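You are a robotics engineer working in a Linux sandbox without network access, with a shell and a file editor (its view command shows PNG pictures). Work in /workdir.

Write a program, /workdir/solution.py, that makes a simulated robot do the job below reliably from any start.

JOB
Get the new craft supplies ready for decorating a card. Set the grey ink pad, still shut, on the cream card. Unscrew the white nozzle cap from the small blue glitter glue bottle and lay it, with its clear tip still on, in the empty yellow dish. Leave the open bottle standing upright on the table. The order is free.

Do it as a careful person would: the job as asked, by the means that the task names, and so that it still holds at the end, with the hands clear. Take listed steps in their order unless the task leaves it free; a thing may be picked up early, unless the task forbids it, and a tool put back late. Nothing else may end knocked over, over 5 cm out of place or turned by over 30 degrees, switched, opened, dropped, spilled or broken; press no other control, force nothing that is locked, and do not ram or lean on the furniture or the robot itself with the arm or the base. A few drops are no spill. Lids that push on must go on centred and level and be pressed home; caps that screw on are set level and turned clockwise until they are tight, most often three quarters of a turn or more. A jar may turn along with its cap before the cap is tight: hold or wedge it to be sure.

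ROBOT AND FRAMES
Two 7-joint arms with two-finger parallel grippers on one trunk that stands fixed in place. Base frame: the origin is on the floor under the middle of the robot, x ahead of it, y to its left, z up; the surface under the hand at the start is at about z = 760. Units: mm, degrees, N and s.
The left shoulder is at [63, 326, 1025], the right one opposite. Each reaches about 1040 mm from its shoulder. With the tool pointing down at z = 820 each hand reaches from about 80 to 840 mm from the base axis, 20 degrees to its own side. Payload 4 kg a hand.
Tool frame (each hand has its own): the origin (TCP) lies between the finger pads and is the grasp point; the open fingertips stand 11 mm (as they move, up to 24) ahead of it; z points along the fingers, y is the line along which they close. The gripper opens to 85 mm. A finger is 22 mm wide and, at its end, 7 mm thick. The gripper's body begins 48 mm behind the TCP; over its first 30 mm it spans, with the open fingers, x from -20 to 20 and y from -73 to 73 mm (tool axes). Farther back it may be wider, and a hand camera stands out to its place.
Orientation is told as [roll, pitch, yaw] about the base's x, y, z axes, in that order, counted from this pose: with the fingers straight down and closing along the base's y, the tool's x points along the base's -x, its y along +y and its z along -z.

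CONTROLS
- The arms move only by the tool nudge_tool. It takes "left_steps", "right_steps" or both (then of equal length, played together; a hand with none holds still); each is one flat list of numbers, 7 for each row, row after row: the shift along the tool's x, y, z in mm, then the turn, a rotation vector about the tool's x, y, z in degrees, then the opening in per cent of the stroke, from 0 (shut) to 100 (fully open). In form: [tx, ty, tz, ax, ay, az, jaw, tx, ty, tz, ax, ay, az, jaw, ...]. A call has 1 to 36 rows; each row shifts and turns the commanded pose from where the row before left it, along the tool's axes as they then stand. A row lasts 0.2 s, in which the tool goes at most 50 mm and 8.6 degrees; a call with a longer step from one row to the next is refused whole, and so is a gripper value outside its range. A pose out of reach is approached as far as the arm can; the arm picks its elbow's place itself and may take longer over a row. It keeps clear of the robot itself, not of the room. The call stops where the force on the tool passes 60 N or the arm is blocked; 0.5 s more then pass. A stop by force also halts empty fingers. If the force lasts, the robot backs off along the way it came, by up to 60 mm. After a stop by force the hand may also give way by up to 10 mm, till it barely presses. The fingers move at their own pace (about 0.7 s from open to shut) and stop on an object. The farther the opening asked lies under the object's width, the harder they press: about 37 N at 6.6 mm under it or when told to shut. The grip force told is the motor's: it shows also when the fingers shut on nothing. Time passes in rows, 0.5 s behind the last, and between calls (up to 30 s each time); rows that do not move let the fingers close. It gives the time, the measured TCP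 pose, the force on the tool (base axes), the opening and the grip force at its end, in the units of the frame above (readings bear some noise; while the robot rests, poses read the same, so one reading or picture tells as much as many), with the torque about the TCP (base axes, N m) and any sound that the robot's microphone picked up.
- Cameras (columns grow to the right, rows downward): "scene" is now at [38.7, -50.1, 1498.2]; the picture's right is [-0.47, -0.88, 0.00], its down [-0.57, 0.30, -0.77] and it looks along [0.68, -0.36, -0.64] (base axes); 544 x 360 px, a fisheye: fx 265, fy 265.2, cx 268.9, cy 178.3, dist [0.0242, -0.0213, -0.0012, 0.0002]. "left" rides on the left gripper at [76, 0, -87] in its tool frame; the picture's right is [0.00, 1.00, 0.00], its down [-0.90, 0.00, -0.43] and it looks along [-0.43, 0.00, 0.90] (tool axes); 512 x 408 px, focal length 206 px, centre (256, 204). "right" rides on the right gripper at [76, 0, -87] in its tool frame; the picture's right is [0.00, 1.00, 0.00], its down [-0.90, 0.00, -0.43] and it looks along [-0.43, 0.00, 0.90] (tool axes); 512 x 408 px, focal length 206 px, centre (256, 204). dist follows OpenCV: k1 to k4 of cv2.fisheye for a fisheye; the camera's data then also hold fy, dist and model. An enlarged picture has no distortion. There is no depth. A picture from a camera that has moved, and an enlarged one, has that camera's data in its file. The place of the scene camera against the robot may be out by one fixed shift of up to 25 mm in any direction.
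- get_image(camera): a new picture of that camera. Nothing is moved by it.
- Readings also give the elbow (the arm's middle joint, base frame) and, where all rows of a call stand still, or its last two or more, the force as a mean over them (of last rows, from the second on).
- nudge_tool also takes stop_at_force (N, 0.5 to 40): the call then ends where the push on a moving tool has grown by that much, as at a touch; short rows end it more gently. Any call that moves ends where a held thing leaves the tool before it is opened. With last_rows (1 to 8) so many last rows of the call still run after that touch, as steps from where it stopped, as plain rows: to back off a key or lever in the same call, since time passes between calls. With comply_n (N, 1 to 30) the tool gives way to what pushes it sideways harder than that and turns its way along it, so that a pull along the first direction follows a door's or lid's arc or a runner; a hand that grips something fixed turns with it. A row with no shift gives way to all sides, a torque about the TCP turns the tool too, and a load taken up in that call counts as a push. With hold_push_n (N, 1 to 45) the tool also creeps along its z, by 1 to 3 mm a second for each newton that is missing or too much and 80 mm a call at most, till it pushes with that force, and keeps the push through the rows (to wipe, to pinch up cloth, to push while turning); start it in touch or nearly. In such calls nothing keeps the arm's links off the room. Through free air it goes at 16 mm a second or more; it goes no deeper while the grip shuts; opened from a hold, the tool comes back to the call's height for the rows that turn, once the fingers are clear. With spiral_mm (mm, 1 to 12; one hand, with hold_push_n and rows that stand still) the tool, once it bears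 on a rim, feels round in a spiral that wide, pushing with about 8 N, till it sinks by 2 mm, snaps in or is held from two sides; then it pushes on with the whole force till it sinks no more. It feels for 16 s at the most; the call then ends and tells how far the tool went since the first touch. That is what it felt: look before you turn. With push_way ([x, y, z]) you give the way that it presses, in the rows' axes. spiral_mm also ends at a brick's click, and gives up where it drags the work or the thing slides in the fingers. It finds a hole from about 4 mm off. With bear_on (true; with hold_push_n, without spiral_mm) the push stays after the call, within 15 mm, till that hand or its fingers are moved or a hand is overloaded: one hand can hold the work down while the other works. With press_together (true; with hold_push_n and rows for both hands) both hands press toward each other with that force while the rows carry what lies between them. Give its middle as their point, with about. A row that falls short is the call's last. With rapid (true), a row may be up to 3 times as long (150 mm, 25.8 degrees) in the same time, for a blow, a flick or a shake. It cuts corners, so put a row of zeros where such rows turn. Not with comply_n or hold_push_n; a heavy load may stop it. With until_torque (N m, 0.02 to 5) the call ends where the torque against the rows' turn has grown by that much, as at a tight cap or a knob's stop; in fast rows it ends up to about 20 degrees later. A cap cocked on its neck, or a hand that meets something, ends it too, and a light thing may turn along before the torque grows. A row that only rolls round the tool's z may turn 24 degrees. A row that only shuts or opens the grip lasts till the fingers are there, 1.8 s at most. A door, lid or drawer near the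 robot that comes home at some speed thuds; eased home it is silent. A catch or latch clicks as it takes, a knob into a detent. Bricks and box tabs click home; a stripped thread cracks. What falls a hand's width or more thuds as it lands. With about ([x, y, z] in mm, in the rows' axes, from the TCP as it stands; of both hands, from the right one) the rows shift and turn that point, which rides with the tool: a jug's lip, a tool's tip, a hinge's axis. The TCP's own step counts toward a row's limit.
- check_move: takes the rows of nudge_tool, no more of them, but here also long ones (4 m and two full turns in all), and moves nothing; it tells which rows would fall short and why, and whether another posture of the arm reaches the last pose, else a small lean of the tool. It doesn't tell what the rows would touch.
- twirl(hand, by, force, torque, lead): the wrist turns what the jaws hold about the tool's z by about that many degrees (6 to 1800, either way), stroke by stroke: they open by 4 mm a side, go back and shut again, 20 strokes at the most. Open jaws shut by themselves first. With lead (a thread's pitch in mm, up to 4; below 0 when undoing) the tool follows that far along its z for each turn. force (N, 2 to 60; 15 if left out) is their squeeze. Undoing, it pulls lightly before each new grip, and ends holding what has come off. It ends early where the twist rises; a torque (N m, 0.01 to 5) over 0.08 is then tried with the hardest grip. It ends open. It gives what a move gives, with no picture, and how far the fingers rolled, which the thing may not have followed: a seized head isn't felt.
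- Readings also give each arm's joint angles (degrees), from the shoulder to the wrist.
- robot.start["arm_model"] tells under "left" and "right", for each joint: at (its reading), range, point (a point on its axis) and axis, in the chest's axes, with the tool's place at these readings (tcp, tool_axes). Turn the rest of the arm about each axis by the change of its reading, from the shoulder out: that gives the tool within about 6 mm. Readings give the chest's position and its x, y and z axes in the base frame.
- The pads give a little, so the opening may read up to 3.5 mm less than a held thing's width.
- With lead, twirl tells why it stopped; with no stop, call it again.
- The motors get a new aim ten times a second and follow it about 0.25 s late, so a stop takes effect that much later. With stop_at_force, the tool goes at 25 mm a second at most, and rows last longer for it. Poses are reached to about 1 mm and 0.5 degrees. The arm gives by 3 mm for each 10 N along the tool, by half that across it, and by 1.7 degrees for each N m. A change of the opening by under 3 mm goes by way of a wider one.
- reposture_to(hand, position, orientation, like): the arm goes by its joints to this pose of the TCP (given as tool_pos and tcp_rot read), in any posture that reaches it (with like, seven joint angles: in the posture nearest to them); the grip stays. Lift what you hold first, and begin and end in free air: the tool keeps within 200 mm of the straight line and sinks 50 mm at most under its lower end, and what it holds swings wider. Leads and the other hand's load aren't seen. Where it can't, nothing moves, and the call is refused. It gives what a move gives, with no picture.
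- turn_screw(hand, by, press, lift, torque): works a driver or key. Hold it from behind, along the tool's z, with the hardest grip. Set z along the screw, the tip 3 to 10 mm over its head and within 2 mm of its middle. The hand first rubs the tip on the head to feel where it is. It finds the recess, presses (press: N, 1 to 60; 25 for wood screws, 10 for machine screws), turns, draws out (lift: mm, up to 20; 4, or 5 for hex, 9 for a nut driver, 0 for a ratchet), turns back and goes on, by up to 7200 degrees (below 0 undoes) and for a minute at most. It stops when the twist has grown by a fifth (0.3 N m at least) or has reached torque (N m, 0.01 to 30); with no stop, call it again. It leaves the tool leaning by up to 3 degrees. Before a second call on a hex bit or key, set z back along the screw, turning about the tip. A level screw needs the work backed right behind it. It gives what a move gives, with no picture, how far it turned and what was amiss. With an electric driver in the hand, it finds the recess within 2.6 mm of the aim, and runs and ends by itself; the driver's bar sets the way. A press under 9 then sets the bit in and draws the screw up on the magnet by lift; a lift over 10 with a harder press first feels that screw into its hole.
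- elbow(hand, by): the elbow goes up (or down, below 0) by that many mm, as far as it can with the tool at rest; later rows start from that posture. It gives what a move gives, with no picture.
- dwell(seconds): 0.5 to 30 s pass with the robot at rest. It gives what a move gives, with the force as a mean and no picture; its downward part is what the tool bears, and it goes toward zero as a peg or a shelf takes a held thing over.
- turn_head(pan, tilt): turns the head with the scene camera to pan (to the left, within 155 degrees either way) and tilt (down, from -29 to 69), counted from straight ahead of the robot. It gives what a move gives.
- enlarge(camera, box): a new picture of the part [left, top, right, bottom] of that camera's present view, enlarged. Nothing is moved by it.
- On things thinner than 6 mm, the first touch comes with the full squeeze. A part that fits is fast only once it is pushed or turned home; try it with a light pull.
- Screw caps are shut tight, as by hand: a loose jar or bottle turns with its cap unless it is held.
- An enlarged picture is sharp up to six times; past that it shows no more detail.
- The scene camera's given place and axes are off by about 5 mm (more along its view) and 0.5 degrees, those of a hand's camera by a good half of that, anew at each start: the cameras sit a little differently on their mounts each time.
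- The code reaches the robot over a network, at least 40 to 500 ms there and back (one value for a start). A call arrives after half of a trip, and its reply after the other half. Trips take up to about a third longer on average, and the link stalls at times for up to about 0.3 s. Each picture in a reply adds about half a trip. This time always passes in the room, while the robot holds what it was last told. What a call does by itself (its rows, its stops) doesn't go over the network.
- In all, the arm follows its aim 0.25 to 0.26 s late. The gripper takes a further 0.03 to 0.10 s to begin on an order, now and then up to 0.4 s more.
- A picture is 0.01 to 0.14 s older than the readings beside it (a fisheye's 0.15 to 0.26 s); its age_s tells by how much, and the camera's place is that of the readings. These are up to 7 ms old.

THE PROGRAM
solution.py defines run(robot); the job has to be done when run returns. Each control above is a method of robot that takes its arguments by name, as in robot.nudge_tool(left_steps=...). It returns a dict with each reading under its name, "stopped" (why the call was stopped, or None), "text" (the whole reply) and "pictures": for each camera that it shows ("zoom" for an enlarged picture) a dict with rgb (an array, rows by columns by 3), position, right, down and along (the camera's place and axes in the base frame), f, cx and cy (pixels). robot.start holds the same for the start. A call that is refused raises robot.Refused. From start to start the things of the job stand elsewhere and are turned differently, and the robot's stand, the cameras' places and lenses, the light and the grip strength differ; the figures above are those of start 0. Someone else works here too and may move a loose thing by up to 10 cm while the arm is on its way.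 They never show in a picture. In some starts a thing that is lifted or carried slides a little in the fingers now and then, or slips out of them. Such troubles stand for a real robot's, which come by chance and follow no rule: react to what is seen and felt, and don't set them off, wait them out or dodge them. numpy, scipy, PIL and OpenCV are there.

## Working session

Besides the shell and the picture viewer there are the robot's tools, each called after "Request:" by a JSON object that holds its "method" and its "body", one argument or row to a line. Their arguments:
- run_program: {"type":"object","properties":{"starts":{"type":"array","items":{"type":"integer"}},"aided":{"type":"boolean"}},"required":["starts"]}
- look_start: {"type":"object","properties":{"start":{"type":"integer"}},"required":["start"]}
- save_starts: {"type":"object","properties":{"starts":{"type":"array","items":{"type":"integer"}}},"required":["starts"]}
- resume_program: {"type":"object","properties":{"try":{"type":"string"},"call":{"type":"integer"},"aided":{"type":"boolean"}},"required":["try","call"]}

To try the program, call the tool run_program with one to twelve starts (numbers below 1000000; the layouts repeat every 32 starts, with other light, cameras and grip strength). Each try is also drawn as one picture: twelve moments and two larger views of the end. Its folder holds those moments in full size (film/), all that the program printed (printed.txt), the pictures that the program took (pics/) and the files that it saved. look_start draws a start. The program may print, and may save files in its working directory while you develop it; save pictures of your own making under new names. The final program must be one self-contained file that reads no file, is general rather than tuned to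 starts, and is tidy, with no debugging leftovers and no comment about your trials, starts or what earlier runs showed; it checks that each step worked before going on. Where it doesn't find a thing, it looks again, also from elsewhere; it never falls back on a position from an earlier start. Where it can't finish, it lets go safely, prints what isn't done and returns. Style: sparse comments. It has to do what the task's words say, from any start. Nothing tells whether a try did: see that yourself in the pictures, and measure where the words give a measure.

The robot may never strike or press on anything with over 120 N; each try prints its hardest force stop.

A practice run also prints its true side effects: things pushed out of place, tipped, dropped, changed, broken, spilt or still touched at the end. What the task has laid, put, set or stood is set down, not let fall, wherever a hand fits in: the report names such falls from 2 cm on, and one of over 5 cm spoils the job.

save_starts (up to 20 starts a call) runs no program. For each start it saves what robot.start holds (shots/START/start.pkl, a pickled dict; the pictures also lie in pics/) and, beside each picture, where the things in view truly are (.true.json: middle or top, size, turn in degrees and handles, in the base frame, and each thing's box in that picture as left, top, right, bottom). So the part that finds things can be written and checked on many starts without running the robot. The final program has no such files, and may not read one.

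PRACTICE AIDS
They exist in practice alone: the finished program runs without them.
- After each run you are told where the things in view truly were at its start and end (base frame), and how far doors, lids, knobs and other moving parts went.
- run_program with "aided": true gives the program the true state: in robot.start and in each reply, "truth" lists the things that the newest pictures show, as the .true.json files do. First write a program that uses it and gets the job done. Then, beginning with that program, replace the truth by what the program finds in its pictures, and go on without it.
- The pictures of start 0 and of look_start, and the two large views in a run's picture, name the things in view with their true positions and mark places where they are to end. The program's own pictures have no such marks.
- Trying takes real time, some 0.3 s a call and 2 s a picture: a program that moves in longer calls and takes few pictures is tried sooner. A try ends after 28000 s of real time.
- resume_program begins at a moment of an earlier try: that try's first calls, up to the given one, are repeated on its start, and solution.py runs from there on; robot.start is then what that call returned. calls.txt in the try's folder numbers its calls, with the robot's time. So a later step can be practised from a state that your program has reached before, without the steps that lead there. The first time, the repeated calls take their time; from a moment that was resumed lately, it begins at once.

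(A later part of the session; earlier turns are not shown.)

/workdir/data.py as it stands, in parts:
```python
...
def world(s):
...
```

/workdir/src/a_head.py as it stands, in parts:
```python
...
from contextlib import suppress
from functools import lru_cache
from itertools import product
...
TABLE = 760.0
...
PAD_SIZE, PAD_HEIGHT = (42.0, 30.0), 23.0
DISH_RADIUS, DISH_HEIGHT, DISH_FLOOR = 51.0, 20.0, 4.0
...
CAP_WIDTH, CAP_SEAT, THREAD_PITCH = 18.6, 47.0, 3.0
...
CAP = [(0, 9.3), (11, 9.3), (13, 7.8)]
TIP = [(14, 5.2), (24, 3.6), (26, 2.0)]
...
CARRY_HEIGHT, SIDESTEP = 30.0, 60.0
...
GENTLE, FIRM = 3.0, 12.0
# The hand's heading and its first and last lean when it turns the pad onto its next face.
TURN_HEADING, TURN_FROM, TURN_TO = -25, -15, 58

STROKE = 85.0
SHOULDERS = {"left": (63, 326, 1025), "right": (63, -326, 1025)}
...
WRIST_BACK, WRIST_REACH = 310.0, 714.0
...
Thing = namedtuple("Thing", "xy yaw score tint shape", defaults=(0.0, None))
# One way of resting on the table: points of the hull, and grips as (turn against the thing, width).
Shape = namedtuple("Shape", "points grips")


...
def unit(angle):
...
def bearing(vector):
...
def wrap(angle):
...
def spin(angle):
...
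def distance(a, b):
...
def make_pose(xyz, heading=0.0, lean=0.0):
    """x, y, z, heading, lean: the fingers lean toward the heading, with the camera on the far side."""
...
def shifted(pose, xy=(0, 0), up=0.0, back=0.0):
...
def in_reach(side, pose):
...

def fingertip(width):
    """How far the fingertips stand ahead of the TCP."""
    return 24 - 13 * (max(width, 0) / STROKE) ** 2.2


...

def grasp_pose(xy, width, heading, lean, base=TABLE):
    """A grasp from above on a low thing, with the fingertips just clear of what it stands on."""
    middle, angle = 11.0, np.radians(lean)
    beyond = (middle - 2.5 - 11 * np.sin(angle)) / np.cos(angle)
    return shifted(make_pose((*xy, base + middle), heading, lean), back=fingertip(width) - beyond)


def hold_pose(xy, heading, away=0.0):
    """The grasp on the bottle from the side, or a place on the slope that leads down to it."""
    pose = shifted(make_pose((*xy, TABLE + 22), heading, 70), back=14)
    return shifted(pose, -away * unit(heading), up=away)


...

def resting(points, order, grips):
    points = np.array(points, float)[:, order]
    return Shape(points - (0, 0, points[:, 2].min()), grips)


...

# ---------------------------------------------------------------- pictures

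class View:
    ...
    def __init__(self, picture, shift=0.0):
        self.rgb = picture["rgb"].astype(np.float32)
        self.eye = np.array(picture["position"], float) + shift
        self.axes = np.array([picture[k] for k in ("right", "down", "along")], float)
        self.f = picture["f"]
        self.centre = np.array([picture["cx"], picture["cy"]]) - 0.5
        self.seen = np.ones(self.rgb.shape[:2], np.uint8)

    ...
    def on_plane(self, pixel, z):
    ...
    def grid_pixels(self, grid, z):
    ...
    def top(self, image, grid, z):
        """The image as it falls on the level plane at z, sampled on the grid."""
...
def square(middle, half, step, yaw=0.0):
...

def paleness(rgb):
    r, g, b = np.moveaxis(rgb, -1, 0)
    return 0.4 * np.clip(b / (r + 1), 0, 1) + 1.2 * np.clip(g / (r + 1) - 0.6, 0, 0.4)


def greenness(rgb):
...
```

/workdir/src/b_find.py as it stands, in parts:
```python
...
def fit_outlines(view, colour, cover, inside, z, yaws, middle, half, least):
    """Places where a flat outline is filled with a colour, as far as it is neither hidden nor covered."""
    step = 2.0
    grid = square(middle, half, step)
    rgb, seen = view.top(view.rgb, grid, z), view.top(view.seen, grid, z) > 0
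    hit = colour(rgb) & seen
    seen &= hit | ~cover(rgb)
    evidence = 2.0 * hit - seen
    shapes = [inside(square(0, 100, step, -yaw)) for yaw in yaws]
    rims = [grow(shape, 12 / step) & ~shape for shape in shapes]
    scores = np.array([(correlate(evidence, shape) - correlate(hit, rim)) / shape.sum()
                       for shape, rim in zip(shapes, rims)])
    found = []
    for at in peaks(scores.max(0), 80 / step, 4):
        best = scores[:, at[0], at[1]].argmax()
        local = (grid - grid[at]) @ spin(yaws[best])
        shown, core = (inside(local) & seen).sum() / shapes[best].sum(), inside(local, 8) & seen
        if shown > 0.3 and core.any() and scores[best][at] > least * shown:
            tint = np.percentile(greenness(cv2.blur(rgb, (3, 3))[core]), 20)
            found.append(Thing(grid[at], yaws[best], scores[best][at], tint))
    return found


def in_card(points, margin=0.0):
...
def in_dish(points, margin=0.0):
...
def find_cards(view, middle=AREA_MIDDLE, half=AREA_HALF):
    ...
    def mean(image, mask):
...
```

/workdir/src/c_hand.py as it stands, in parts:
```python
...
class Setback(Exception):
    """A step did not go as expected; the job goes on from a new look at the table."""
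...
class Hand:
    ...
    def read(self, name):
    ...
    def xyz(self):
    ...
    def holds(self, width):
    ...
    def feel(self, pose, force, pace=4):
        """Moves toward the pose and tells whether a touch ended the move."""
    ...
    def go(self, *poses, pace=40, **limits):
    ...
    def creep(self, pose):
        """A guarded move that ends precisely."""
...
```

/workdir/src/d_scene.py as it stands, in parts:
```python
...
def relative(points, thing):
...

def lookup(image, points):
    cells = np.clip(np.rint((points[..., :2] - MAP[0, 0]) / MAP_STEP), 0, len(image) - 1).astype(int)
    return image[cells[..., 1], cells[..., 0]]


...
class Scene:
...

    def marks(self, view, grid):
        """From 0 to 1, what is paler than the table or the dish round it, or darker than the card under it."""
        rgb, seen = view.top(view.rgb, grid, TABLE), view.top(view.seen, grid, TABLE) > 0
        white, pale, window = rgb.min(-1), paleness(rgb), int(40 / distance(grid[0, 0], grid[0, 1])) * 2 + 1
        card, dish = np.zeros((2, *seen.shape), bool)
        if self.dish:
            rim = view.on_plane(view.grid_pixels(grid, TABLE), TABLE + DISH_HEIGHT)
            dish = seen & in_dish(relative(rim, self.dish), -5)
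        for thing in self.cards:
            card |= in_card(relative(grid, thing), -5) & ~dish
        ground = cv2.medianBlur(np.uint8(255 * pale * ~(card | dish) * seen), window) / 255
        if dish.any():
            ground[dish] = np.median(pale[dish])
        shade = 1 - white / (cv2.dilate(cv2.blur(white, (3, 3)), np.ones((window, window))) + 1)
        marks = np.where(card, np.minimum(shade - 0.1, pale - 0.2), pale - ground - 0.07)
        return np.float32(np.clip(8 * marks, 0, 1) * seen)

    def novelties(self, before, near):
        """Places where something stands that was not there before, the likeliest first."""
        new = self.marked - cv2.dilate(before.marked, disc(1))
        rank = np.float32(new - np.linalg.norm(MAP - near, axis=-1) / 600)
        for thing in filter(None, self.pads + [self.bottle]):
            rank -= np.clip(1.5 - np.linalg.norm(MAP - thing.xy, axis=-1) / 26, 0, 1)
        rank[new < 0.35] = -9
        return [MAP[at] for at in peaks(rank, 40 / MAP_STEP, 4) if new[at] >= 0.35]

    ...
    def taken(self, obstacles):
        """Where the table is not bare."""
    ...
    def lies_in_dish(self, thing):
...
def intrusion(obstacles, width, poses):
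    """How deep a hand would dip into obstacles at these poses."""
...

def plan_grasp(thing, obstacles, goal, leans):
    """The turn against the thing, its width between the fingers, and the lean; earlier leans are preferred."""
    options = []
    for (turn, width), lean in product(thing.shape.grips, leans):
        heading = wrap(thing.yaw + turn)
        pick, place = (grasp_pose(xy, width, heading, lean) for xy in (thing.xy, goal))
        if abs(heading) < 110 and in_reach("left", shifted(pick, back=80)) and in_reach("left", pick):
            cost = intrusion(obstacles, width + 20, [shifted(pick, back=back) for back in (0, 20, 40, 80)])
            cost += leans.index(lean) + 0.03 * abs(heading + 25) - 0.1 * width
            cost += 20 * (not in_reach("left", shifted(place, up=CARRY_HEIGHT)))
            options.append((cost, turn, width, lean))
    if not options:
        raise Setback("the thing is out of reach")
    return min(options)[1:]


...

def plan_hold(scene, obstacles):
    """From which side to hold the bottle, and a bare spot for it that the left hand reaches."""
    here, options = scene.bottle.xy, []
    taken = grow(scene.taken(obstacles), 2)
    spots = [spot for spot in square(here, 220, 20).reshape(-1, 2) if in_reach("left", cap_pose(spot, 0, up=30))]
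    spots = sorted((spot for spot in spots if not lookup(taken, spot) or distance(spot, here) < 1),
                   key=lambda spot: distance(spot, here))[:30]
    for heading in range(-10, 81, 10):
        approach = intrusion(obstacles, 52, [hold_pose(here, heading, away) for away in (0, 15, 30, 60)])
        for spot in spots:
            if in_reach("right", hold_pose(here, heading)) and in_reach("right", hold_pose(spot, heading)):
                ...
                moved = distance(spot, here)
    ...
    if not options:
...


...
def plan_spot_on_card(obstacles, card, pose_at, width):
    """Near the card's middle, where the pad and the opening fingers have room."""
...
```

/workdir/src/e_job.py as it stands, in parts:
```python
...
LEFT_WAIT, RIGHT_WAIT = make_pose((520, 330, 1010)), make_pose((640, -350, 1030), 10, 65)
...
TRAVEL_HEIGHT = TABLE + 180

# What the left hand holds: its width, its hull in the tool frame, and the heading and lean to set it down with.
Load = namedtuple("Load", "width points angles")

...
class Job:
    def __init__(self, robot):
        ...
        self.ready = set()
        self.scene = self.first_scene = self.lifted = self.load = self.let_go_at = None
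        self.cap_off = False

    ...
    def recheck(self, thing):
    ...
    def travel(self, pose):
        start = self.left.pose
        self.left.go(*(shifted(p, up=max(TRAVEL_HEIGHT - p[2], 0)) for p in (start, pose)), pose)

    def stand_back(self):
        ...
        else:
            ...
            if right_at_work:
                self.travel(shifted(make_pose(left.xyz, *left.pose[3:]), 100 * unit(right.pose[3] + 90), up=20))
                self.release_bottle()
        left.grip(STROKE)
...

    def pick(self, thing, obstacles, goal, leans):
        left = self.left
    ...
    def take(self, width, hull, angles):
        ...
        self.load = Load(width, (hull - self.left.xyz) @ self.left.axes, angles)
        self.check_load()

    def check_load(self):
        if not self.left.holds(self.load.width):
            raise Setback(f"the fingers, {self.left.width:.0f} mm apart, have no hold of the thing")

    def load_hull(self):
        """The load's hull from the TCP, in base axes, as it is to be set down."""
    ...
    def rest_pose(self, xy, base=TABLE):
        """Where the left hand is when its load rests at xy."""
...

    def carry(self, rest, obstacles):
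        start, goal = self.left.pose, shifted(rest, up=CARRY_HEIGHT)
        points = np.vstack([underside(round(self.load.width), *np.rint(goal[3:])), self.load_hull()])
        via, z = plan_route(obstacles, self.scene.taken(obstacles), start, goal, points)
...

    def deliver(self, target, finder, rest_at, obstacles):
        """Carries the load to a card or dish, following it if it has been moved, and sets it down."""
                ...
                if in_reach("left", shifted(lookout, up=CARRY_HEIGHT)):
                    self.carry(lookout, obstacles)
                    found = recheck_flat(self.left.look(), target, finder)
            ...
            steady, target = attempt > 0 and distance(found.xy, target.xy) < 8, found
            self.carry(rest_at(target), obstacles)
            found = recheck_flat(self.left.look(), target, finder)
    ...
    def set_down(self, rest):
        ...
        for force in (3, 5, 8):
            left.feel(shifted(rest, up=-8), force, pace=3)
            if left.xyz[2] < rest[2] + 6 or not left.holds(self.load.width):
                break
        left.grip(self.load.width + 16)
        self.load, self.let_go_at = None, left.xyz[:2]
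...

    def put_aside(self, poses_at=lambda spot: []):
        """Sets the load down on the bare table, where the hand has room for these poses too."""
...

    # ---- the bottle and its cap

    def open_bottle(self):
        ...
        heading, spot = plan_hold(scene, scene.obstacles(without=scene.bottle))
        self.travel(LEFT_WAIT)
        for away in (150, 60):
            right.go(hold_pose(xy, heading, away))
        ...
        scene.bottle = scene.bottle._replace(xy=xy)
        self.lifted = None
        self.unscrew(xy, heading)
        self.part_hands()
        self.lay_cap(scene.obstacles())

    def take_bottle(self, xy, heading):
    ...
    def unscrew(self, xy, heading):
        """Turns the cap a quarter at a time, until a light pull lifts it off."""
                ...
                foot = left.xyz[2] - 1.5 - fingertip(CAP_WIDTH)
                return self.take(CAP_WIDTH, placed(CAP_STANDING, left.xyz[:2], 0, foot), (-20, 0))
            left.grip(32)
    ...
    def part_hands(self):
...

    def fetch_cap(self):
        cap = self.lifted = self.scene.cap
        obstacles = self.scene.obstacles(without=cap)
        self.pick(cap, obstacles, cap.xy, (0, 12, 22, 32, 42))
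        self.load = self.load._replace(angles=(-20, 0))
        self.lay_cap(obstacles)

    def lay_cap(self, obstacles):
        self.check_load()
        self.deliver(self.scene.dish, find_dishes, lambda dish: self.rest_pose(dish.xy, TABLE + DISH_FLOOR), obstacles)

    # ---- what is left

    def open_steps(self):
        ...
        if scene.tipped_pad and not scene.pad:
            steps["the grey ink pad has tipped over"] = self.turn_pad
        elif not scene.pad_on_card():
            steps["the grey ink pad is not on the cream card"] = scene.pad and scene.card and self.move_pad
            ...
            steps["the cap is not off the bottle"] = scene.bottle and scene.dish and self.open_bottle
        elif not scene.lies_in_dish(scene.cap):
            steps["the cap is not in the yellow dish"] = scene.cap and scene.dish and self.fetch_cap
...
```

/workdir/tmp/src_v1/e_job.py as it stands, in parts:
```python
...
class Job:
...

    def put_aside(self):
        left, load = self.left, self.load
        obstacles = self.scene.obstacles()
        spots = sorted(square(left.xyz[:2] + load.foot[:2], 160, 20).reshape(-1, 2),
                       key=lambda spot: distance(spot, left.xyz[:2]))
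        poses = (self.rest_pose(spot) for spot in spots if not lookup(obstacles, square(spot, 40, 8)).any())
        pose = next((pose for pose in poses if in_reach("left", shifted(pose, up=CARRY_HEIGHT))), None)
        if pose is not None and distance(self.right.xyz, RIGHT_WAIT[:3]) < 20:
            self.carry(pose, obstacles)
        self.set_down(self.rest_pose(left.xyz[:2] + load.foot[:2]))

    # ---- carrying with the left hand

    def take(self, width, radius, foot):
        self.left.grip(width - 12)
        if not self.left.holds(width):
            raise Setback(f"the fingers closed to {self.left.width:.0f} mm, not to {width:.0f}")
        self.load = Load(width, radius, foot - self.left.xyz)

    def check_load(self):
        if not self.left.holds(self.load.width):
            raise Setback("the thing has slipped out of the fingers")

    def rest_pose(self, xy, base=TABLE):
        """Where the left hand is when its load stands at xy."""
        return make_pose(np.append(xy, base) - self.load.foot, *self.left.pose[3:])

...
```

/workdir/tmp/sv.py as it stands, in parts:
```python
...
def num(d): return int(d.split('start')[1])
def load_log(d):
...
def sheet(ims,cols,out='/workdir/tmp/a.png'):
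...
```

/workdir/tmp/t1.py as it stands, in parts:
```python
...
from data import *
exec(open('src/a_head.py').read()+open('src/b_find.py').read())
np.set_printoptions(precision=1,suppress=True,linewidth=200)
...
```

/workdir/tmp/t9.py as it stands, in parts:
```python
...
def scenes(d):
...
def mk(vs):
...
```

```bash
cd /workdir; grep -E "SCENE|FIT|SETBACK|set_down>(feel|grip)" runs/015_start27/dev.txt | sed -E 's/ r [-0-9.,]+ F [-0-9.,]+ T [-0-9.]+//; s/STOP in row.*as much as/STOP/; s/\[ink pad lid[^]]*\][^]]*\]//; s/\[tip cap[^]]*\][^]]*\]//; s/card=.*cap=(.*) tipped/cap=\1 tipped/' | cut -c1-170; echo; grep -m2 -B3 SETBACK runs/015_start26/dev.txt | cut -c1-170
```

```text
SCENE pad=('629.5,32.5', 252, 2.28, -0.039) cap=None tipped_pad=None capped=True views=5
23 put_aside>set_down>feel l t58.6 p 564.3,53.2,785.5 w 42.0 g 16.8 STOP  [ink pad [567, 53, 769] y-85.0 t0] 
24 put_aside>set_down>grip l t59.9 p 564.2,53.3,785.5 w 58.4 g 0.1
SCENE pad=('566.0,52.2', 275, 3.14, -0.044) cap=None tipped_pad=None capped=True views=5
47 turn_pad>put_aside>set_down>feel l t104.5 p 566.0,53.1,784.6 w 41.9 g 17.8 STOP 
48 turn_pad>put_aside>set_down>grip l t105.6 p 566.0,53.1,784.6 w 58.4 g 0.0
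SCENE pad=('566.2,51.8', 245, 3.18, -0.042) cap=None tipped_pad=None capped=True views=5
79 move_pad>deliver>set_down>feel l t163.9 p 388.2,-32.8,789.8 w 41.9 g 16.8 STOP  [ink pad [391, -34, 770] y-116.0 t1] 
80 move_pad>deliver>set_down>grip l t165.0 p 388.2,-32.8,789.8 w 58.4 g 0.1
SCENE pad=('390.0,-35.2', 244, 4.75, -0.043) cap=None tipped_pad=None capped=True views=13
171 put_aside>set_down>feel l t336.1 p 622.3,94.9,783.9 w 18.6 g 14.5 STOP   [nozzle cap [632, 92, 776] y-101.0 t50]
172 put_aside>set_down>grip l t337.2 p 622.2,94.9,783.8 w 34.7 g 0.0 [nozzle cap [611, 98, 769] y-119.0 t113] 
FIT 3 near 616.0,92.0 -> 617.0,94.0 150 0.75 [4]
FIT 3 near 617.0,94.0 -> 617.0,94.0 150 0.76 [4]
SCENE pad=('389.8,-35.5', 244, 5.31, -0.039) cap=('617.0,94.0', 150, 0.76, 0.0) tipped_pad=None capped=False views=13
FIT 1 near 617.0,94.0 -> 616.0,94.0 144 0.83 [4]
FIT 1 near 616.0,94.0 -> 615.0,96.0 144 0.84 [4]
221 lay_cap>deliver>set_down>feel l t436.2 p 409.6,167.1,789.0 w 18.8 g 16.6 STOP  [nozzle cap [405, 169, 773] y-107.0 t113] 
222 lay_cap>deliver>set_down>grip l t437.3 p 409.6,167.1,789.0 w 34.9 g 0.1
FIT 3 near 396.0,-64.0 -> 406.0,-50.0 80 0.32 [4]
FIT 3 near 406.0,-50.0 -> 406.0,-43.0 80 0.39 [4]
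FIT 2 near 236.0,476.0 -> 222.0,489.0 210 0.05 [4]
FIT 2 near 222.0,489.0 -> 209.0,475.0 270 0.23 [4]
SCENE pad=('389.0,-35.0', 244, 5.51, -0.045) cap=None tipped_pad=None capped=False views=13
FIT 3 near 396.0,-72.0 -> 387.0,-63.0 130 0.23 [4]
FIT 3 near 387.0,-63.0 -> 400.0,-49.0 340 0.28 [4]
SCENE pad=('389.5,-35.2', 244, 5.37, -0.042) cap=None tipped_pad=None capped=False views=13

210 open_bottle>unscrew>grip l t428.7 p 705.1,52.5,876.2 r -0.1,-0.1,179.8 F -1.1,0.1,0.2 T 0.02 w 31.7 g 0.1 | R 690.7,51.7,787.8 F 1.0,1.1,0.1
211 open_bottle>unscrew l t431.6 p 703.0,51.3,873.6 r -0.1,0.0,147.0 F -0.4,0.3,-0.6 T -0.01 w 31.7 g 0.1 | R 690.7,51.7,787.8 F -0.6,1.2,-0.1
212 open_bottle>unscrew>creep l t433.3 p 701.7,53.2,861.1 r 0.2,0.5,143.9 F -0.7,1.3,0.2 T -0.03 w 31.7 g 0.0 | R 690.7,51.6,787.8 F -0.2,0.1,0.1
SETBACK the left hand did not get there: out of reach
213 stand_back>travel l t434.2 p 700.4,52.3,874.3 r 0.1,0.6,143.9 F 0.3,0.1,0.3 T 0.02 w 31.7 g 0.1
SETBACK the left hand did not get there: out of reach
```

```bash
cd /workdir && sed -n '/^205 /,/^232 /p' runs/015_start26/dev.txt | cut -c1-135; grep SCENE runs/015_start26/dev.txt | cut -c1-220 | tail -3; grep SCENE runs/015_start27/dev.txt | cut -c1-220 | tail -2; cat kin.py | head -50; python - <<'E'
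import pickle
s=pickle.load(open('/workdir/shots/0/start.pkl','rb'))
print([j['range'] for j in s['arm_model']['left']['joints']] if 'joints' in s['arm_model']['left'] else s['arm_model']['left'])
E
```

```text
205 open_bottle>take_bottle>creep r t420.9 p 690.8,51.8,787.6 r 0.3,70.0,-180.0 F -0.6,0.9,0.4 T -0.01 w 52.0 g 0.2
206 open_bottle>take_bottle>grip r t422.3 p 690.7,51.8,787.8 r 0.3,70.0,-179.9 F 0.1,-0.2,0.6 T 0.0 w 24.1 g 33.8
207 open_bottle>unscrew>grip l t423.7 p 520.1,329.2,1008.6 r -0.1,-0.1,179.8 F -0.1,-0.2,0.7 T 0.01 w 40.5 g 0.1 | R 690.7,51.8,787.8 F
208 open_bottle>unscrew l t427.0 p 705.2,52.2,876.7 r -0.1,-0.1,179.8 F 0.3,0.0,1.3 T -0.03 w 40.5 g 0.0 | R 690.7,51.5,787.8 F 0.1,0.4
209 open_bottle>unscrew>look l
210 open_bottle>unscrew>grip l t428.7 p 705.1,52.5,876.2 r -0.1,-0.1,179.8 F -1.1,0.1,0.2 T 0.02 w 31.7 g 0.1 | R 690.7,51.7,787.8 F 1.
211 open_bottle>unscrew l t431.6 p 703.0,51.3,873.6 r -0.1,0.0,147.0 F -0.4,0.3,-0.6 T -0.01 w 31.7 g 0.1 | R 690.7,51.7,787.8 F -0.6,1
212 open_bottle>unscrew>creep l t433.3 p 701.7,53.2,861.1 r 0.2,0.5,143.9 F -0.7,1.3,0.2 T -0.03 w 31.7 g 0.0 | R 690.7,51.6,787.8 F -0
SETBACK the left hand did not get there: out of reach
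213 stand_back>travel l t434.2 p 700.4,52.3,874.3 r 0.1,0.6,143.9 F 0.3,0.1,0.3 T 0.02 w 31.7 g 0.1
SETBACK the left hand did not get there: out of reach
214 stand_back>travel l t435.3 p 699.4,53.1,884.6 r 0.1,0.9,144.4 F -0.3,0.6,-0.4 T 0.01 w 31.7 g 0.0
SETBACK the left hand did not get there: out of reach
215 stand_back>travel l t436.3 p 698.4,53.8,897.3 r 0.1,1.0,144.4 F -0.6,-0.3,-0.2 T 0.02 w 31.7 g 0.1
SETBACK the left hand did not get there: out of reach
216 stand_back>travel l t437.4 p 698.0,55.5,907.4 r -0.4,1.0,144.9 F -0.3,-0.2,0.0 T 0.03 w 31.7 g 0.0
SETBACK the left hand did not get there: out of reach
217 stand_back>travel l t438.4 p 697.9,57.1,917.4 r 0.0,1.7,145.3 F 0.2,-1.0,0.0 T 0.01 w 31.7 g 0.1
SETBACK the left hand did not get there: out of reach
218 stand_back>travel l t439.4 p 696.4,59.2,928.7 r 0.0,1.6,145.4 F 0.0,0.5,0.1 T 0.01 w 31.7 g 0.0
SETBACK the left hand did not get there: out of reach
219 stand_back>travel l t441.4 p 696.9,157.4,948.5 r 0.0,1.7,145.6 F -1.0,-0.6,1.2 T 0.01 w 31.7 g 0.2
220 stand_back>release_bottle>feel r t442.9 p 691.0,51.9,787.8 r 0.3,70.0,-180.0 F -0.5,0.4,0.0 T -0.01 w 24.1 g 33.8 STOP in row 3 (ri
221 stand_back>release_bottle>grip r t444.1 p 691.0,51.9,787.7 r 0.3,70.0,-179.9 F -0.4,0.2,-0.9 T 0.01 w 51.6 g 0.0
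222 stand_back>release_bottle r t446.1 p 630.3,52.1,847.9 r 0.2,70.0,-180.0 F -0.6,0.0,-0.6 T 0.01 w 51.6 g 0.0
223 stand_back>release_bottle r t450.0 p 637.7,-353.1,1028.4 r -1.1,65.2,-171.0 F 0.9,0.9,-0.3 T 0.0 w 51.6 g 0.1
224 stand_back>release_bottle>grip r t451.4 p 637.8,-351.6,1028.3 r -0.6,65.0,-170.6 F 0.1,0.4,0.1 T -0.03 w 85.4 g 0.0
225 stand_back>grip l t453.0 p 696.9,157.1,948.6 r 0.0,1.7,145.6 F 0.0,-0.8,0.0 T 0.03 w 85.1 g 0.0
226 survey>look_from>travel l t455.7 p 450.0,270.1,1011.3 r 0.1,0.2,-179.9 F -0.1,-0.5,0.7 T 0.01 w 85.1 g 0.0
227 survey>look_from>look l
228 survey>look_from>travel l t461.2 p 428.8,-69.3,1008.2 r 0.0,0.0,-180.0 F -0.1,0.4,1.2 T -0.01 w 85.1 g 0.0
229 survey>look_from>look l
230 survey>look_from>travel l t466.0 p 610.8,-71.4,1008.8 r -0.3,21.6,179.9 F 0.3,0.2,0.1 T 0.02 w 85.1 g 0.0
231 survey>look_from>look l
232 survey>look_from>travel l t470.7 p 518.5,102.3,1009.3 r 0.1,10.3,179.8 F 0.6,0.0,0.5 T -0.02 w 85.1 g 0.1
SCENE pad=('441.8,56.2', 248, 3.12, 0.01) card=('442.0,58.0', 120, 3.35, 0.0) dish=('394.0,166.0', 0, 2.57, 0.094) bottle=('689.8,51.3', 0, 1.51, 0.0) cap=('626.0,91.0', 160, 0.75, 0.0) tipped_pad=None capped=False views
SCENE pad=('441.8,56.0', 248, 3.01, 0.009) card=('442.0,58.0', 120, 3.35, -0.0) dish=('394.0,166.0', 0, 2.53, 0.091) bottle=('689.2,52.7', 0, 1.49, 0.0) cap=None tipped_pad=None capped=False views=5
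SCENE pad=('441.8,56.0', 248, 3.01, 0.01) card=('442.0,58.0', 120, 3.3, -0.0) dish=('394.0,166.0', 0, 2.59, 0.09) bottle=('688.2,52.8', 0, 1.52, 0.0) cap=None tipped_pad=None capped=False views=5
SCENE pad=('389.0,-35.0', 244, 5.51, -0.045) card=None dish=('400.0,170.0', 0, 5.83, 0.036) bottle=('689.9,50.4', 0, 2.96, 0.0) cap=None tipped_pad=None capped=False views=13
SCENE pad=('389.5,-35.2', 244, 5.37, -0.042) card=None dish=('400.0,170.0', 0, 5.83, 0.036) bottle=('688.4,50.5', 0, 2.43, 0.0) cap=None tipped_pad=None capped=False views=13
import numpy as np,pickle
from scipy.spatial.transform import Rotation as Rot
from scipy.optimize import least_squares
from lib0 import *
class Arm:
    def __init__(s,start,h):
        m=start['arm_model'][h]; s.at=np.array(m['at']); s.rng=np.array(m['range']); s.pt=np.array(m['point'])+start['chest position']; s.ax=np.array(m['axis']); s.ax/=np.linalg.norm(s.ax,axis=1)[:,None]
        s.tcp=np.array(m['tcp'])+start['chest position']; s.R=np.array(m['tool_axes']).T
    def fk(s,q,pts=False):
        R=np.eye(3);t=np.zeros(3);P=[]
        for i in range(7):
            P.append(R@s.pt[i]+t)
            Q=Rot.from_rotvec(s.ax[i]*np.radians(q[i]-s.at[i])).as_matrix()
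            t=t+R@(s.pt[i]-Q@s.pt[i]);R=R@Q
        return (R@s.tcp+t,R@s.R,P) if pts else (R@s.tcp+t,R@s.R)
    def ik(s,p,R,q0,w=0.02):
        def f(q):
            a,B=s.fk(q); return np.r_[a-p,Rot.from_matrix(B@R.T).as_rotvec()*300,w*(q-q0)]
        r=least_squares(f,np.clip(q0,s.rng[:,0]+1.1,s.rng[:,1]-1.1),bounds=(s.rng[:,0]+1,s.rng[:,1]-1))
        return r.x,np.linalg.norm(r.fun[:6])
if __name__=='__main__':
    np.set_printoptions(precision=0,suppress=True,linewidth=160)
    d=pickle.load(open('shots/0/start.pkl','rb'))
    A=Arm(d,'right');L=Arm(d,'left')
    print(L.fk([164.7, -65.0, 139.6, 116.8, 5.0, -50.6, 39.6])[0])
    rng=np.random.default_rng(0)
    for az in (10,35,60):
        R=toolR(az,72,180);p=np.array([739,52,790.])
        S=[]
        for k in range(25):
            q,e=A.ik(p,R,rng.uniform(A.rng[:,0],A.rng[:,1])*.8)
            if e<1:
                P=A.fk(q,True)[2]
                if P[3][2]>1100: S.append((P[3][2],q,P[3]))
        print(az)
        for z,q,el in sorted(S,key=lambda a:-a[0])[:7]: print('  ',q,el)
    for B in [(689,2),(739,52),(739,2),(789,102),(789,52)]:
        for tilt in (0,5,10,15,20):
            az=np.degrees(np.arctan2(B[1]-326,B[0]-63))
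            q,e=L.ik(np.array([*B,829.]),toolR(az,tilt),L.at)
            print(B,tilt,q,round(e,1))
    for s in range(0,32,2):
        d=pickle.load(open(f'shots/{s}/start.pkl','rb')); print(d['left_joint angles'],d['right_joint angles'],d['left_tcp_rot'],d['right_tcp_rot'])
{'at': [140.57, -44.43, 83.59, 85.51, 44.62, 97.61, 127.93], 'range': [[-175.0, 175.0], [-126.0, 126.0], [-175.0, 175.0], [2.0, 145.0], [-175.0, 175.0], [-117.0, 117.0], [-175.0, 175.0]], 'point': [[60.0, 330.0, -128.4], [63.4, 325.8, 0.0], [181.2, 414.4, 150.2], [291.0, 505.7, 304.9], [414.2, 340.6, 337.2], [478.7, 257.7, 351.4], [478.8, 257.5, 184.0]], 'axis': [[0.0, 0.0, -1.0], [0.6351, -0.7724, 0.0], [0.5407, 0.4446, 0.7142], [0.6191, 0.3645, -0.6956], [0.6102, -0.7809, 0.1338], [0.7879, 0.6158, 0.0006], [0.0014, -0.0007, -1.0]], 'slides': [False, False, False, False, False, False, False], 'tcp': [479.0, 257.4, 41.9], 'tool_axes': [[-1.0, -0.0013, -0.0014], [-0.0013, 1.0, -0.0007], [0.0014, -0.0007, -1.0]]}
```

```bash
cd /workdir && cat > tmp/t10.py <<'E'
exec(open('/workdir/tmp/t9.py').read().split("if __name__")[0])
ims=[]
for d,p in (('runs/015_start26',(396,164)),('runs/015_start27',(405,169)),('runs/015_start27',(391,-34))):
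    b=mk(scenes(d)[-1]);a=mk(scenes(d)[0]);p=np.array(p,float)
    print(lookup(b.marked,p),lookup(a.marked,p),b.novelties(a,p),[(t.xy,round(t.score,2),round(t.tint,3)) for t in b.seen['card']])
    r1=[];r2=[]
    for v in b.views:
        g=square(p,84,1.0);m=b.marks(v,g)[34:-34,34:-34];rgb=v.top(v.rgb,g,760)[34:-34,34:-34]
        a=cv2.resize(np.uint8(rgb[...,::-1]),None,fx=2,fy=2);c=cv2.resize(np.uint8(np.dstack([m*255]*3)),None,fx=2,fy=2)
        r1.append(a[30:-30]);r2.append(c[30:-30])
    ims+=r1+r2
sheet(ims,5)
E
python tmp/t10.py | sed 's/np.float32//g;s/np.float64//g;s/array//g'; grep -E "turn_pad.*(creep|set_down>grip)" runs/015_start26/dev.txt | cut -c1-200 | head
```

```text
0.521687 0.36555976 [([224.,  76.]), ([456.,  40.])] [(([442.,  56.]), (0.95), (0.015)), (([666., 390.]), (0.33), (-0.025)), (([442.,  58.]), (0.96), (-0.0)), (([332., 392.]), (0.45), (-0.03)), (([446.,  58.]), (0.44), (0.0)), (([442.,  58.]), (0.95), (0.0)), (([666., 392.]), (0.94), (-0.025)), (([666., 390.]), (0.95), (-0.027))]
0.623863 0.74910223 [([180., 256.]), ([396., -68.]), ([180., 300.]), ([180., 344.])] [(([390., -34.]), (0.94), (-0.02)), (([614., 388.]), (0.74), (-0.066)), (([390., -34.]), (0.94), (-0.018)), (([314., 372.]), (0.72), (-0.06)), (([786.,   8.]), (0.77), (-0.043)), (([430., 366.]), (0.42), (-0.054)), (([392., -56.]), (0.3), (-0.001)), (([614., 388.]), (0.95), (-0.019)), (([392., -32.]), (0.61), (-0.001)), (([616., 388.]), (0.86), (-0.057))]
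0.40489653 0.0 [([396., -72.]), ([404., -32.]), ([180., 256.]), ([176., 296.])] [(([390., -34.]), (0.94), (-0.02)), (([614., 388.]), (0.74), (-0.066)), (([390., -34.]), (0.94), (-0.018)), (([314., 372.]), (0.72), (-0.06)), (([786.,   8.]), (0.77), (-0.043)), (([430., 366.]), (0.42), (-0.054)), (([392., -56.]), (0.3), (-0.001)), (([614., 388.]), (0.95), (-0.019)), (([392., -32.]), (0.61), (-0.001)), (([616., 388.]), (0.86), (-0.057))]
42 turn_pad>pick>creep l t101.3 p 578.3,74.8,781.0 r 0.3,-15.1,-174.4 F -0.9,-1.1,1.0 T -0.04 w 62.2 g 0.0
43 turn_pad>pick>creep l t102.3 p 579.8,75.6,780.5 r -0.2,-14.8,-173.7 F -1.4,-0.9,1.1 T -0.02 w 62.2 g 0.5
45 turn_pad>pick>creep l t103.8 p 580.3,76.2,780.6 r 0.1,-15.3,-175.1 F 0.7,-0.7,2.6 T -0.01 w 62.2 g 0.1
49 turn_pad>put_aside>set_down>grip l t116.3 p 512.3,-19.1,785.3 r -0.4,57.8,154.6 F 0.1,0.7,-0.7 T 0.02 w 58.3 g 0.0 [ink pad [520, -23, 775] y-115.0 t90] [ink pad lid [512, -19, 775] y-115.0 t90]
74 turn_pad>pick>creep l t166.9 p 518.4,-23.8,781.5 r 0.0,-15.0,151.0 F 0.1,0.8,0.2 T -0.01 w 62.2 g 0.0
75 turn_pad>pick>creep l t168.0 p 519.6,-22.1,780.5 r 0.1,-15.0,151.0 F 0.4,-0.8,0.1 T -0.01 w 62.2 g 0.1
77 turn_pad>pick>creep l t169.4 p 518.4,-21.8,780.6 r 0.0,-14.9,154.1 F 0.1,-0.2,1.2 T -0.03 w 62.2 g 0.5
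81 turn_pad>put_aside>set_down>grip l t180.2 p 511.8,-17.3,781.5 r 0.5,58.2,155.5 F 0.4,0.7,-0.1 T -0.02 w 58.4 g 0.0 [ink pad [520, -21, 774] y-114.0 t180] [ink pad lid [520, -21, 766] y-114.0 t180]
106 turn_pad>pick>creep l t230.1 p 524.0,-22.1,780.4 r -0.2,-14.8,154.0 F -0.4,0.4,1.6 T -0.06 w 62.3 g 0.7
107 turn_pad>pick>creep l t231.1 p 523.1,-21.6,780.5 r -0.1,-14.7,154.1 F 0.6,-0.2,2.8 T 0.06 w 62.3 g 0.9
```

View /workdir/tmp/a.png

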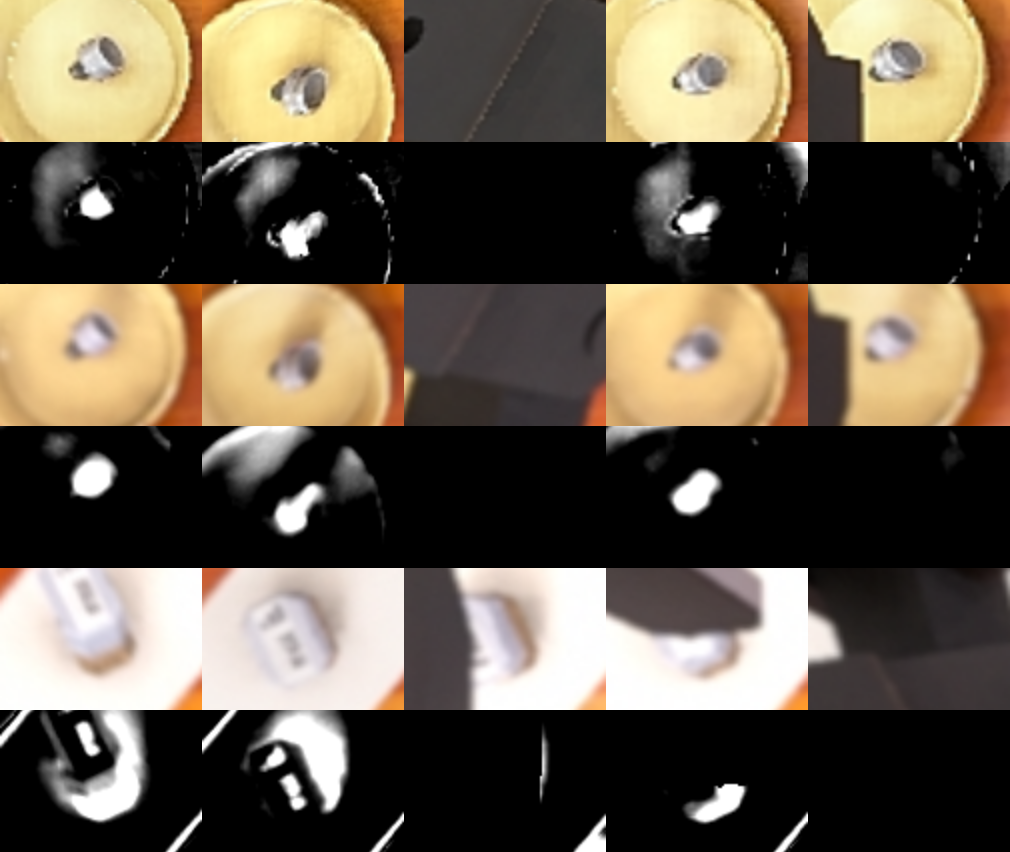

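```bash
cd /workdir && python - <<'E'
p='src/a_head.py';s=open(p).read()
s=s.replace('''# The hand's heading and its first and last lean when it turns the pad onto its next face.
TURN_HEADING, TURN_FROM, TURN_TO = -25, -15, 58
''','''# The hand's heading and the two leans between which it swings to right a tipped thing.
SWING_HEADING, SWING_LEANS = -25, (-25, 60)
''')
s=s.replace('''# One way of resting on the table: points of the hull, and grips as (turn against the thing, width).
Shape = namedtuple("Shape", "points grips")
''','''# One way of resting on the table: the points of the hull, and the ways to take hold of it.
Shape = namedtuple("Shape", "points grips")
# The hand's heading against the thing's yaw, the width between the fingers, the lean to lift and to set down with.
Grip = namedtuple("Grip", "turn width lean last_lean")
''')
a=s.index("def grasp_pose(");b=s.index("def hold_pose(")
s=s[:a]+'''def grasp_pose(xy, width, heading, lean, base=TABLE):
    """A grasp on a low thing, with the fingertips just clear of what it stands on."""
    slant = np.sin(np.radians(lean))
    tips = make_pose((*xy + 9 * slant * unit(heading), base + 2.5 + 11 * abs(slant)), heading, lean)
    return shifted(tips, back=fingertip(width))


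'''+s[b:]
a=s.index("def resting(");b=s.index("# ---------------------------------------------------------------- pictures")
s=s[:a]+'''def resting(points, angles, grips):
    points = Rotation.from_euler("xyz", angles, degrees=True).apply(points)
    return Shape(points - (0, 0, points[:, 2].min()), grips)


def plain_grips(turns, width):
    return [Grip(turn, width, lean, lean) for turn in turns for lean in (0, 12, 22, 32, 42)]


def placed(shape, xy, yaw, base=TABLE):
    return np.column_stack([shape.points[:, :2] @ spin(yaw).T + xy, shape.points[:, 2] + base])


PAD_HULL = [(i * x, j * y, k * PAD_HEIGHT / 2) for x, y in ((21, 9), (15, 15), (5, 15))
            for i, j, k in product((-1, 1), repeat=3)]
PAD_UPRIGHT = resting(PAD_HULL, (0, 0, 0), plain_grips((90, 270), PAD_SIZE[0]) + plain_grips((0, 180), PAD_SIZE[1]))
PAD_TIPPED = [resting(PAD_HULL, angles, plain_grips((90, 270), width) + [Grip(t, width, *SWING_LEANS) for t in (90, 270)])
              for angles, width in (((180, 0, 0), PAD_SIZE[0]), ((90, 0, 0), PAD_SIZE[0]), ((0, 90, 90), PAD_SIZE[1]))]
CAP_HULL = [(*r * unit(angle), h - 10) for h, r in CAP + TIP[1:] for angle in range(0, 360, 30)]
CAP_STANDING = resting(CAP_HULL, (0, 0, 0), plain_grips(range(0, 360, 30), CAP_WIDTH))
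CAP_LYING = resting(CAP_HULL, (0, 113, 0), plain_grips((0, 180), CAP_WIDTH)
                    + [Grip(0, CAP_WIDTH, *SWING_LEANS), Grip(180, CAP_WIDTH, *SWING_LEANS[::-1])])


'''+s[b:]
s=s.replace('''def paleness(rgb):
    r, g, b = np.moveaxis(rgb, -1, 0)
    return 0.4 * np.clip(b / (r + 1), 0, 1) + 1.2 * np.clip(g / (r + 1) - 0.6, 0, 0.4)
''','''def blueness(rgb):
    return rgb[..., 2] / (rgb[..., 0] + 1)


def paleness(rgb):
    return 0.4 * np.clip(blueness(rgb), 0, 1) + 1.2 * np.clip(rgb[..., 1] / (rgb[..., 0] + 1) - 0.6, 0, 0.4)
''')
s=s.replace('''def fingertip(width):''','''def raised(side, pose, z):
    """The pose lifted to z, and drawn in toward the shoulder as far as the reach demands."""
    pose = shifted(pose, up=max(z - pose[2], 0))
    while not in_reach(side, pose):
        pose = shifted(pose, 5 * unit(bearing(SHOULDERS[side] - shifted(pose, back=WRIST_BACK)[:3])))
    return pose


def fingertip(width):''')
open(p,'w').write(s)

p='src/b_find.py';s=open(p).read()
s=s.replace('''            tint = np.percentile(greenness(cv2.blur(rgb, (3, 3))[core]), 20)
''','''            colours = cv2.blur(rgb, (3, 3))[core]
            tint = np.percentile(greenness(colours[colours[:, 0] >= 0.96 * np.median(colours[:, 0])]), 20)
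''')
open(p,'w').write(s)

p='src/d_scene.py';s=open(p).read()
a=s.index("    def marks(");b=s.index("    def novelties(")
s=s[:a]+'''    def marks(self, view, grid):
        """From 0 to 1, how far each place differs in hue from the table, card or dish round it."""
        rgb, seen = view.top(view.rgb, grid, TABLE), view.top(view.seen, grid, TABLE) > 0
        pale, blue = paleness(rgb), blueness(rgb)
        table, marks = seen.copy(), np.zeros(seen.shape, np.float32)
        if self.dish:
            rim = view.on_plane(view.grid_pixels(grid, TABLE), TABLE + DISH_HEIGHT)
            area = table & in_dish(relative(rim, self.dish), -5)
            table &= ~area
            marks[area] = 6 * (off_median(blue[area]) - 0.12)
        for card in self.cards:
            area = table & in_card(relative(grid, card), -5)
            table &= ~area
            off = off_median(blue[area])
            marks[area] = np.maximum(25 * (off - 0.02), 8 * np.minimum(-off - 0.16, pale[area] - 0.25))
        window = int(40 / distance(grid[0, 0], grid[0, 1])) * 2 + 1
        ground = cv2.medianBlur(np.uint8(255 * np.where(table, pale, np.median(pale))), window) / 255
        marks[table] = 8 * (pale - ground - 0.07)[table]
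        return np.clip(marks, 0, 1)

'''+s[b:]
s=s.replace('''def lookup(image, points):''','''def off_median(values):
    return values - np.median(values) if values.size else values


def lookup(image, points):''')
a=s.index("def plan_grasp(");b=s.index("def plan_hold(")
s=s[:a]+'''def plan_grasp(thing, obstacles, goal):
    def cost(grip):
        heading = wrap(thing.yaw + grip.turn)
        pick, place = (grasp_pose(xy, grip.width, heading, grip.lean) for xy in (thing.xy, goal))
        if abs(heading) > 110 or not (in_reach("left", shifted(pick, back=80)) and in_reach("left", pick)):
            return np.inf
        return (intrusion(obstacles, grip.width + 20, [shifted(pick, back=back) for back in (0, 20, 40, 80)])
                + 0.1 * abs(grip.lean - 8) + 0.03 * abs(heading + 25) - 0.1 * grip.width
                - 8 * (grip.lean != grip.last_lean) + 20 * (not in_reach("left", shifted(place, up=CARRY_HEIGHT))))

    best = min(thing.shape.grips, key=cost)
    if cost(best) == np.inf:
        raise Setback("the thing to pick up is out of reach")
    return best


def plan_free_spot(obstacles, taken, near, width):
    """A bare spot near by, where the hand has room to swing."""
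    def cost(spot):
        poses = [grasp_pose(spot + (10, -10), width, SWING_HEADING, lean) for lean in SWING_LEANS]
        return (sum(intrusion(obstacles, width + 20, [pose]) for pose in poses) + 0.02 * distance(spot, near)
                + 100 * (not in_reach("left", shifted(poses[0], back=80)) or spot[0] < 400))

    spots = [spot for spot in square(near, 300, 20).reshape(-1, 2) if not lookup(taken, square(spot, 24, 8)).any()]
    return min(spots, key=cost, default=near)


'''+s[b:]
open(p,'w').write(s)

p='src/e_job.py';s=open(p).read()
s=s.replace('''# What the left hand holds: its width, its hull in the tool frame, and the heading and lean to set it down with.
Load = namedtuple("Load", "width points angles")''','''# What the left hand holds: its width, its hull in the tool frame, the heading and lean to set it down with,
# and the heights of all else.
Load = namedtuple("Load", "width points angles obstacles")''')
s=s.replace("self.first_scene = self.lifted = self.load","self.first_scene = self.load")
s=s.replace('''        start = self.left.pose
        self.left.go(*(shifted(p, up=max(TRAVEL_HEIGHT - p[2], 0)) for p in (start, pose)), pose)
''','''        self.left.go(*(raised("left", p, TRAVEL_HEIGHT) for p in (self.left.pose, pose)), pose)
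''')
s=s.replace('''                self.travel(shifted(make_pose(left.xyz, *left.pose[3:]), 100 * unit(right.pose[3] + 90), up=20))
''','''                self.travel(LEFT_WAIT)
''')
a=s.index("    def pick(self");b=s.index("    def check_load(")
s=s[:a]+'''    def pick(self, thing, goal):
        left, obstacles = self.left, self.scene.obstacles(without=thing)
        grip = plan_grasp(thing, obstacles, goal)
        base = TABLE + DISH_FLOOR * self.scene.lies_in_dish(thing)

        def grasp(back=0.0):
            return shifted(grasp_pose(thing.xy, grip.width, wrap(thing.yaw + grip.turn), grip.lean, base), back=back)

        left.grip(grip.width + 20)
        self.travel(grasp(back=80))
        thing = self.recheck(thing)
        left.go(grasp(back=45), pace=15)
        left.creep(grasp())
        thing = self.recheck(thing)
        left.creep(grasp())
        self.take(grip.width, placed(thing.shape, thing.xy, thing.yaw, base), (grasp()[3], grip.last_lean), obstacles)

    def take(self, width, hull, angles, obstacles):
        self.left.grip(width - GENTLE)
        self.load = Load(width, (hull - self.left.xyz) @ self.left.axes, angles, obstacles)
        self.check_load()

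'''+s[b:]
s=s.replace('''    def carry(self, rest, obstacles):
        start, goal = self.left.pose, shifted(rest, up=CARRY_HEIGHT)
''','''    def carry(self, rest):
        start, goal, obstacles = self.left.pose, shifted(rest, up=CARRY_HEIGHT), self.load.obstacles
''')
s=s.replace("def deliver(self, target, finder, rest_at, obstacles):","def deliver(self, target, finder, rest_at):").replace("self.carry(lookout, obstacles)","self.carry(lookout)").replace("self.carry(rest_at(target), obstacles)","self.carry(rest_at(target))")
s=s.replace('''            left.feel(shifted(rest, up=-8), force, pace=3)
            if left.xyz[2] < rest[2] + 6 or not left.holds(self.load.width):
                break
''','''            self.check_load()
            left.feel(shifted(rest, up=-8), force, pace=3)
            if left.xyz[2] < rest[2] + 7:
                break
''')
a=s.index("    def put_aside(");b=s.index("    # ---- the bottle and its cap")
s=s[:a]+'''    def put_aside(self):
        left, load = self.left, self.load
        self.load = load._replace(angles=(SWING_HEADING, load.angles[1]))
        rest = self.rest_pose(plan_free_spot(load.obstacles, self.scene.taken(load.obstacles), left.xyz[:2], load.width))
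        try:
            self.carry(rest)
        except Setback:
            self.load = load._replace(angles=left.pose[3:])
            rest = self.rest_pose(left.xyz[:2] + self.load_hull()[:, :2].mean(0))
        self.set_down(rest)

    def tip_back(self, thing):
        """Turns a tipped thing onto its next face, or first moves it to where there is room for that."""
        self.pick(thing, thing.xy)
        self.put_aside()

    # ---- the ink pad

    def move_pad(self):
        def rest_at(card):
            return self.rest_pose(plan_spot_on_card(self.load.obstacles, card, self.rest_pose, self.load.width))

        self.pick(self.scene.pad, self.scene.card.xy)
        self.deliver(self.scene.card, find_cards, rest_at)

'''+s[b:]
s=s.replace('''        self.lifted = None
        self.unscrew(xy, heading)
        self.part_hands()
        self.lay_cap(scene.obstacles())
''','''        self.unscrew(xy, heading)
        self.part_hands()
        self.lay_cap()
''')
s=s.replace("0, foot), (-20, 0))","0, foot), (-20, 0), self.scene.obstacles())")
a=s.index("    def fetch_cap(");b=s.index("    # ---- what is left")
s=s[:a]+'''    def fetch_cap(self):
        self.pick(self.scene.cap, self.scene.cap.xy)
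        self.load = self.load._replace(angles=(-20, min(self.load.angles[1], 12)))
        self.lay_cap()

    def lay_cap(self):
        self.check_load()
        self.deliver(self.scene.dish, find_dishes, lambda dish: self.rest_pose(dish.xy, TABLE + DISH_FLOOR))

'''+s[b:]
s=s.replace('''= self.turn_pad
''','''= partial(self.tip_back, scene.tipped_pad)
''')
s=s.replace('''        elif not scene.lies_in_dish(scene.cap):''','''        elif scene.cap and scene.cap.shape is CAP_LYING:
            steps["the cap has tipped over"] = partial(self.tip_back, scene.cap)
        elif not scene.lies_in_dish(scene.cap):''')
open(p,'w').write(s)
E
sed -i 's/^from functools import lru_cache/from functools import lru_cache, partial/' src/a_head.py
sed -i 's/ g {r\[side + '"'"'_grasp_force'"'"'\]}"/ g {r[side + '"'"'_grasp_force'"'"']} J {[round(j) for j in r[side + '"'"'_joint angles'"'"']]}"/' tmp/dev.py
./build.sh tmp/dev.py; python tmp/t10.py | sed 's/np.float32//g;s/np.float64//g;s/array//g'; cat > tmp/t8.py <<'E'
exec(open('/workdir/tmp/sv.py').read())
ST={}
for d in sorted(glob.glob('runs/01[235]_*')):
    W=world(num(d))
    V=[v for v in load_log(d) if 'look_from' in v.where or 'deliver' in v.where][:17]
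    for v in V:
        for c in find_cards(v):
            k=min((k for k in W if k!='card_yaw'),key=lambda k:distance(W[k][:2],c.xy));k=k if distance(W[k][:2],c.xy)<25 else 'doily' if distance(c.xy-W['bottle'][:2],(100,-40))<50 else '?'
            ST.setdefault(k,[]).append((c.score,c.tint))
for k in sorted(ST):
    a=np.array(ST[k]);print(k,len(a),' | '.join('%.3f %.3f %.3f %.3f %.3f'%tuple(np.percentile(c,[0,5,50,95,100])) for c in a.T))
E
python tmp/t8.py
```

```text
1240 solution.py
0.6535899 0.051178098 [([392., 168.]), ([224.,  76.]), ([472., 116.]), ([456.,  64.])] [(([442.,  56.]), (0.95), (0.018)), (([666., 390.]), (0.33), (-0.025)), (([442.,  58.]), (0.96), (-0.0)), (([332., 392.]), (0.45), (-0.03)), (([446.,  58.]), (0.44), (0.0)), (([442.,  58.]), (0.95), (0.0)), (([666., 392.]), (0.94), (-0.025)), (([666., 390.]), (0.95), (-0.027))]
0.71008235 0.06293599 [([400., 168.]), ([180., 256.]), ([180., 300.]), ([180., 344.])] [(([390., -34.]), (0.94), (-0.006)), (([614., 388.]), (0.74), (-0.067)), (([390., -34.]), (0.94), (-0.012)), (([314., 372.]), (0.72), (-0.053)), (([786.,   8.]), (0.77), (-0.043)), (([430., 366.]), (0.42), (-0.047)), (([392., -56.]), (0.3), (-0.001)), (([614., 388.]), (0.95), (-0.019)), (([392., -32.]), (0.61), (-0.0)), (([616., 388.]), (0.86), (-0.057))]
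0.93099207 0.0 [([400., 168.]), ([392., -36.]), ([180., 256.]), ([176., 296.])] [(([390., -34.]), (0.94), (-0.006)), (([614., 388.]), (0.74), (-0.067)), (([390., -34.]), (0.94), (-0.012)), (([314., 372.]), (0.72), (-0.053)), (([786.,   8.]), (0.77), (-0.043)), (([430., 366.]), (0.42), (-0.047)), (([392., -56.]), (0.3), (-0.001)), (([614., 388.]), (0.95), (-0.019)), (([392., -32.]), (0.61), (-0.0)), (([616., 388.]), (0.86), (-0.057))]
? 99 0.225 0.292 0.498 0.767 0.798 | -0.090 -0.064 -0.021 0.001 0.010
card 248 0.271 0.494 0.927 0.966 0.984 | -0.014 -0.001 0.008 0.023 0.039
doily 11 0.724 0.725 0.748 0.765 0.767 | -0.081 -0.077 -0.053 -0.026 -0.019
pink 163 0.248 0.266 0.859 0.952 0.960 | -0.128 -0.107 -0.051 -0.000 0.005
```

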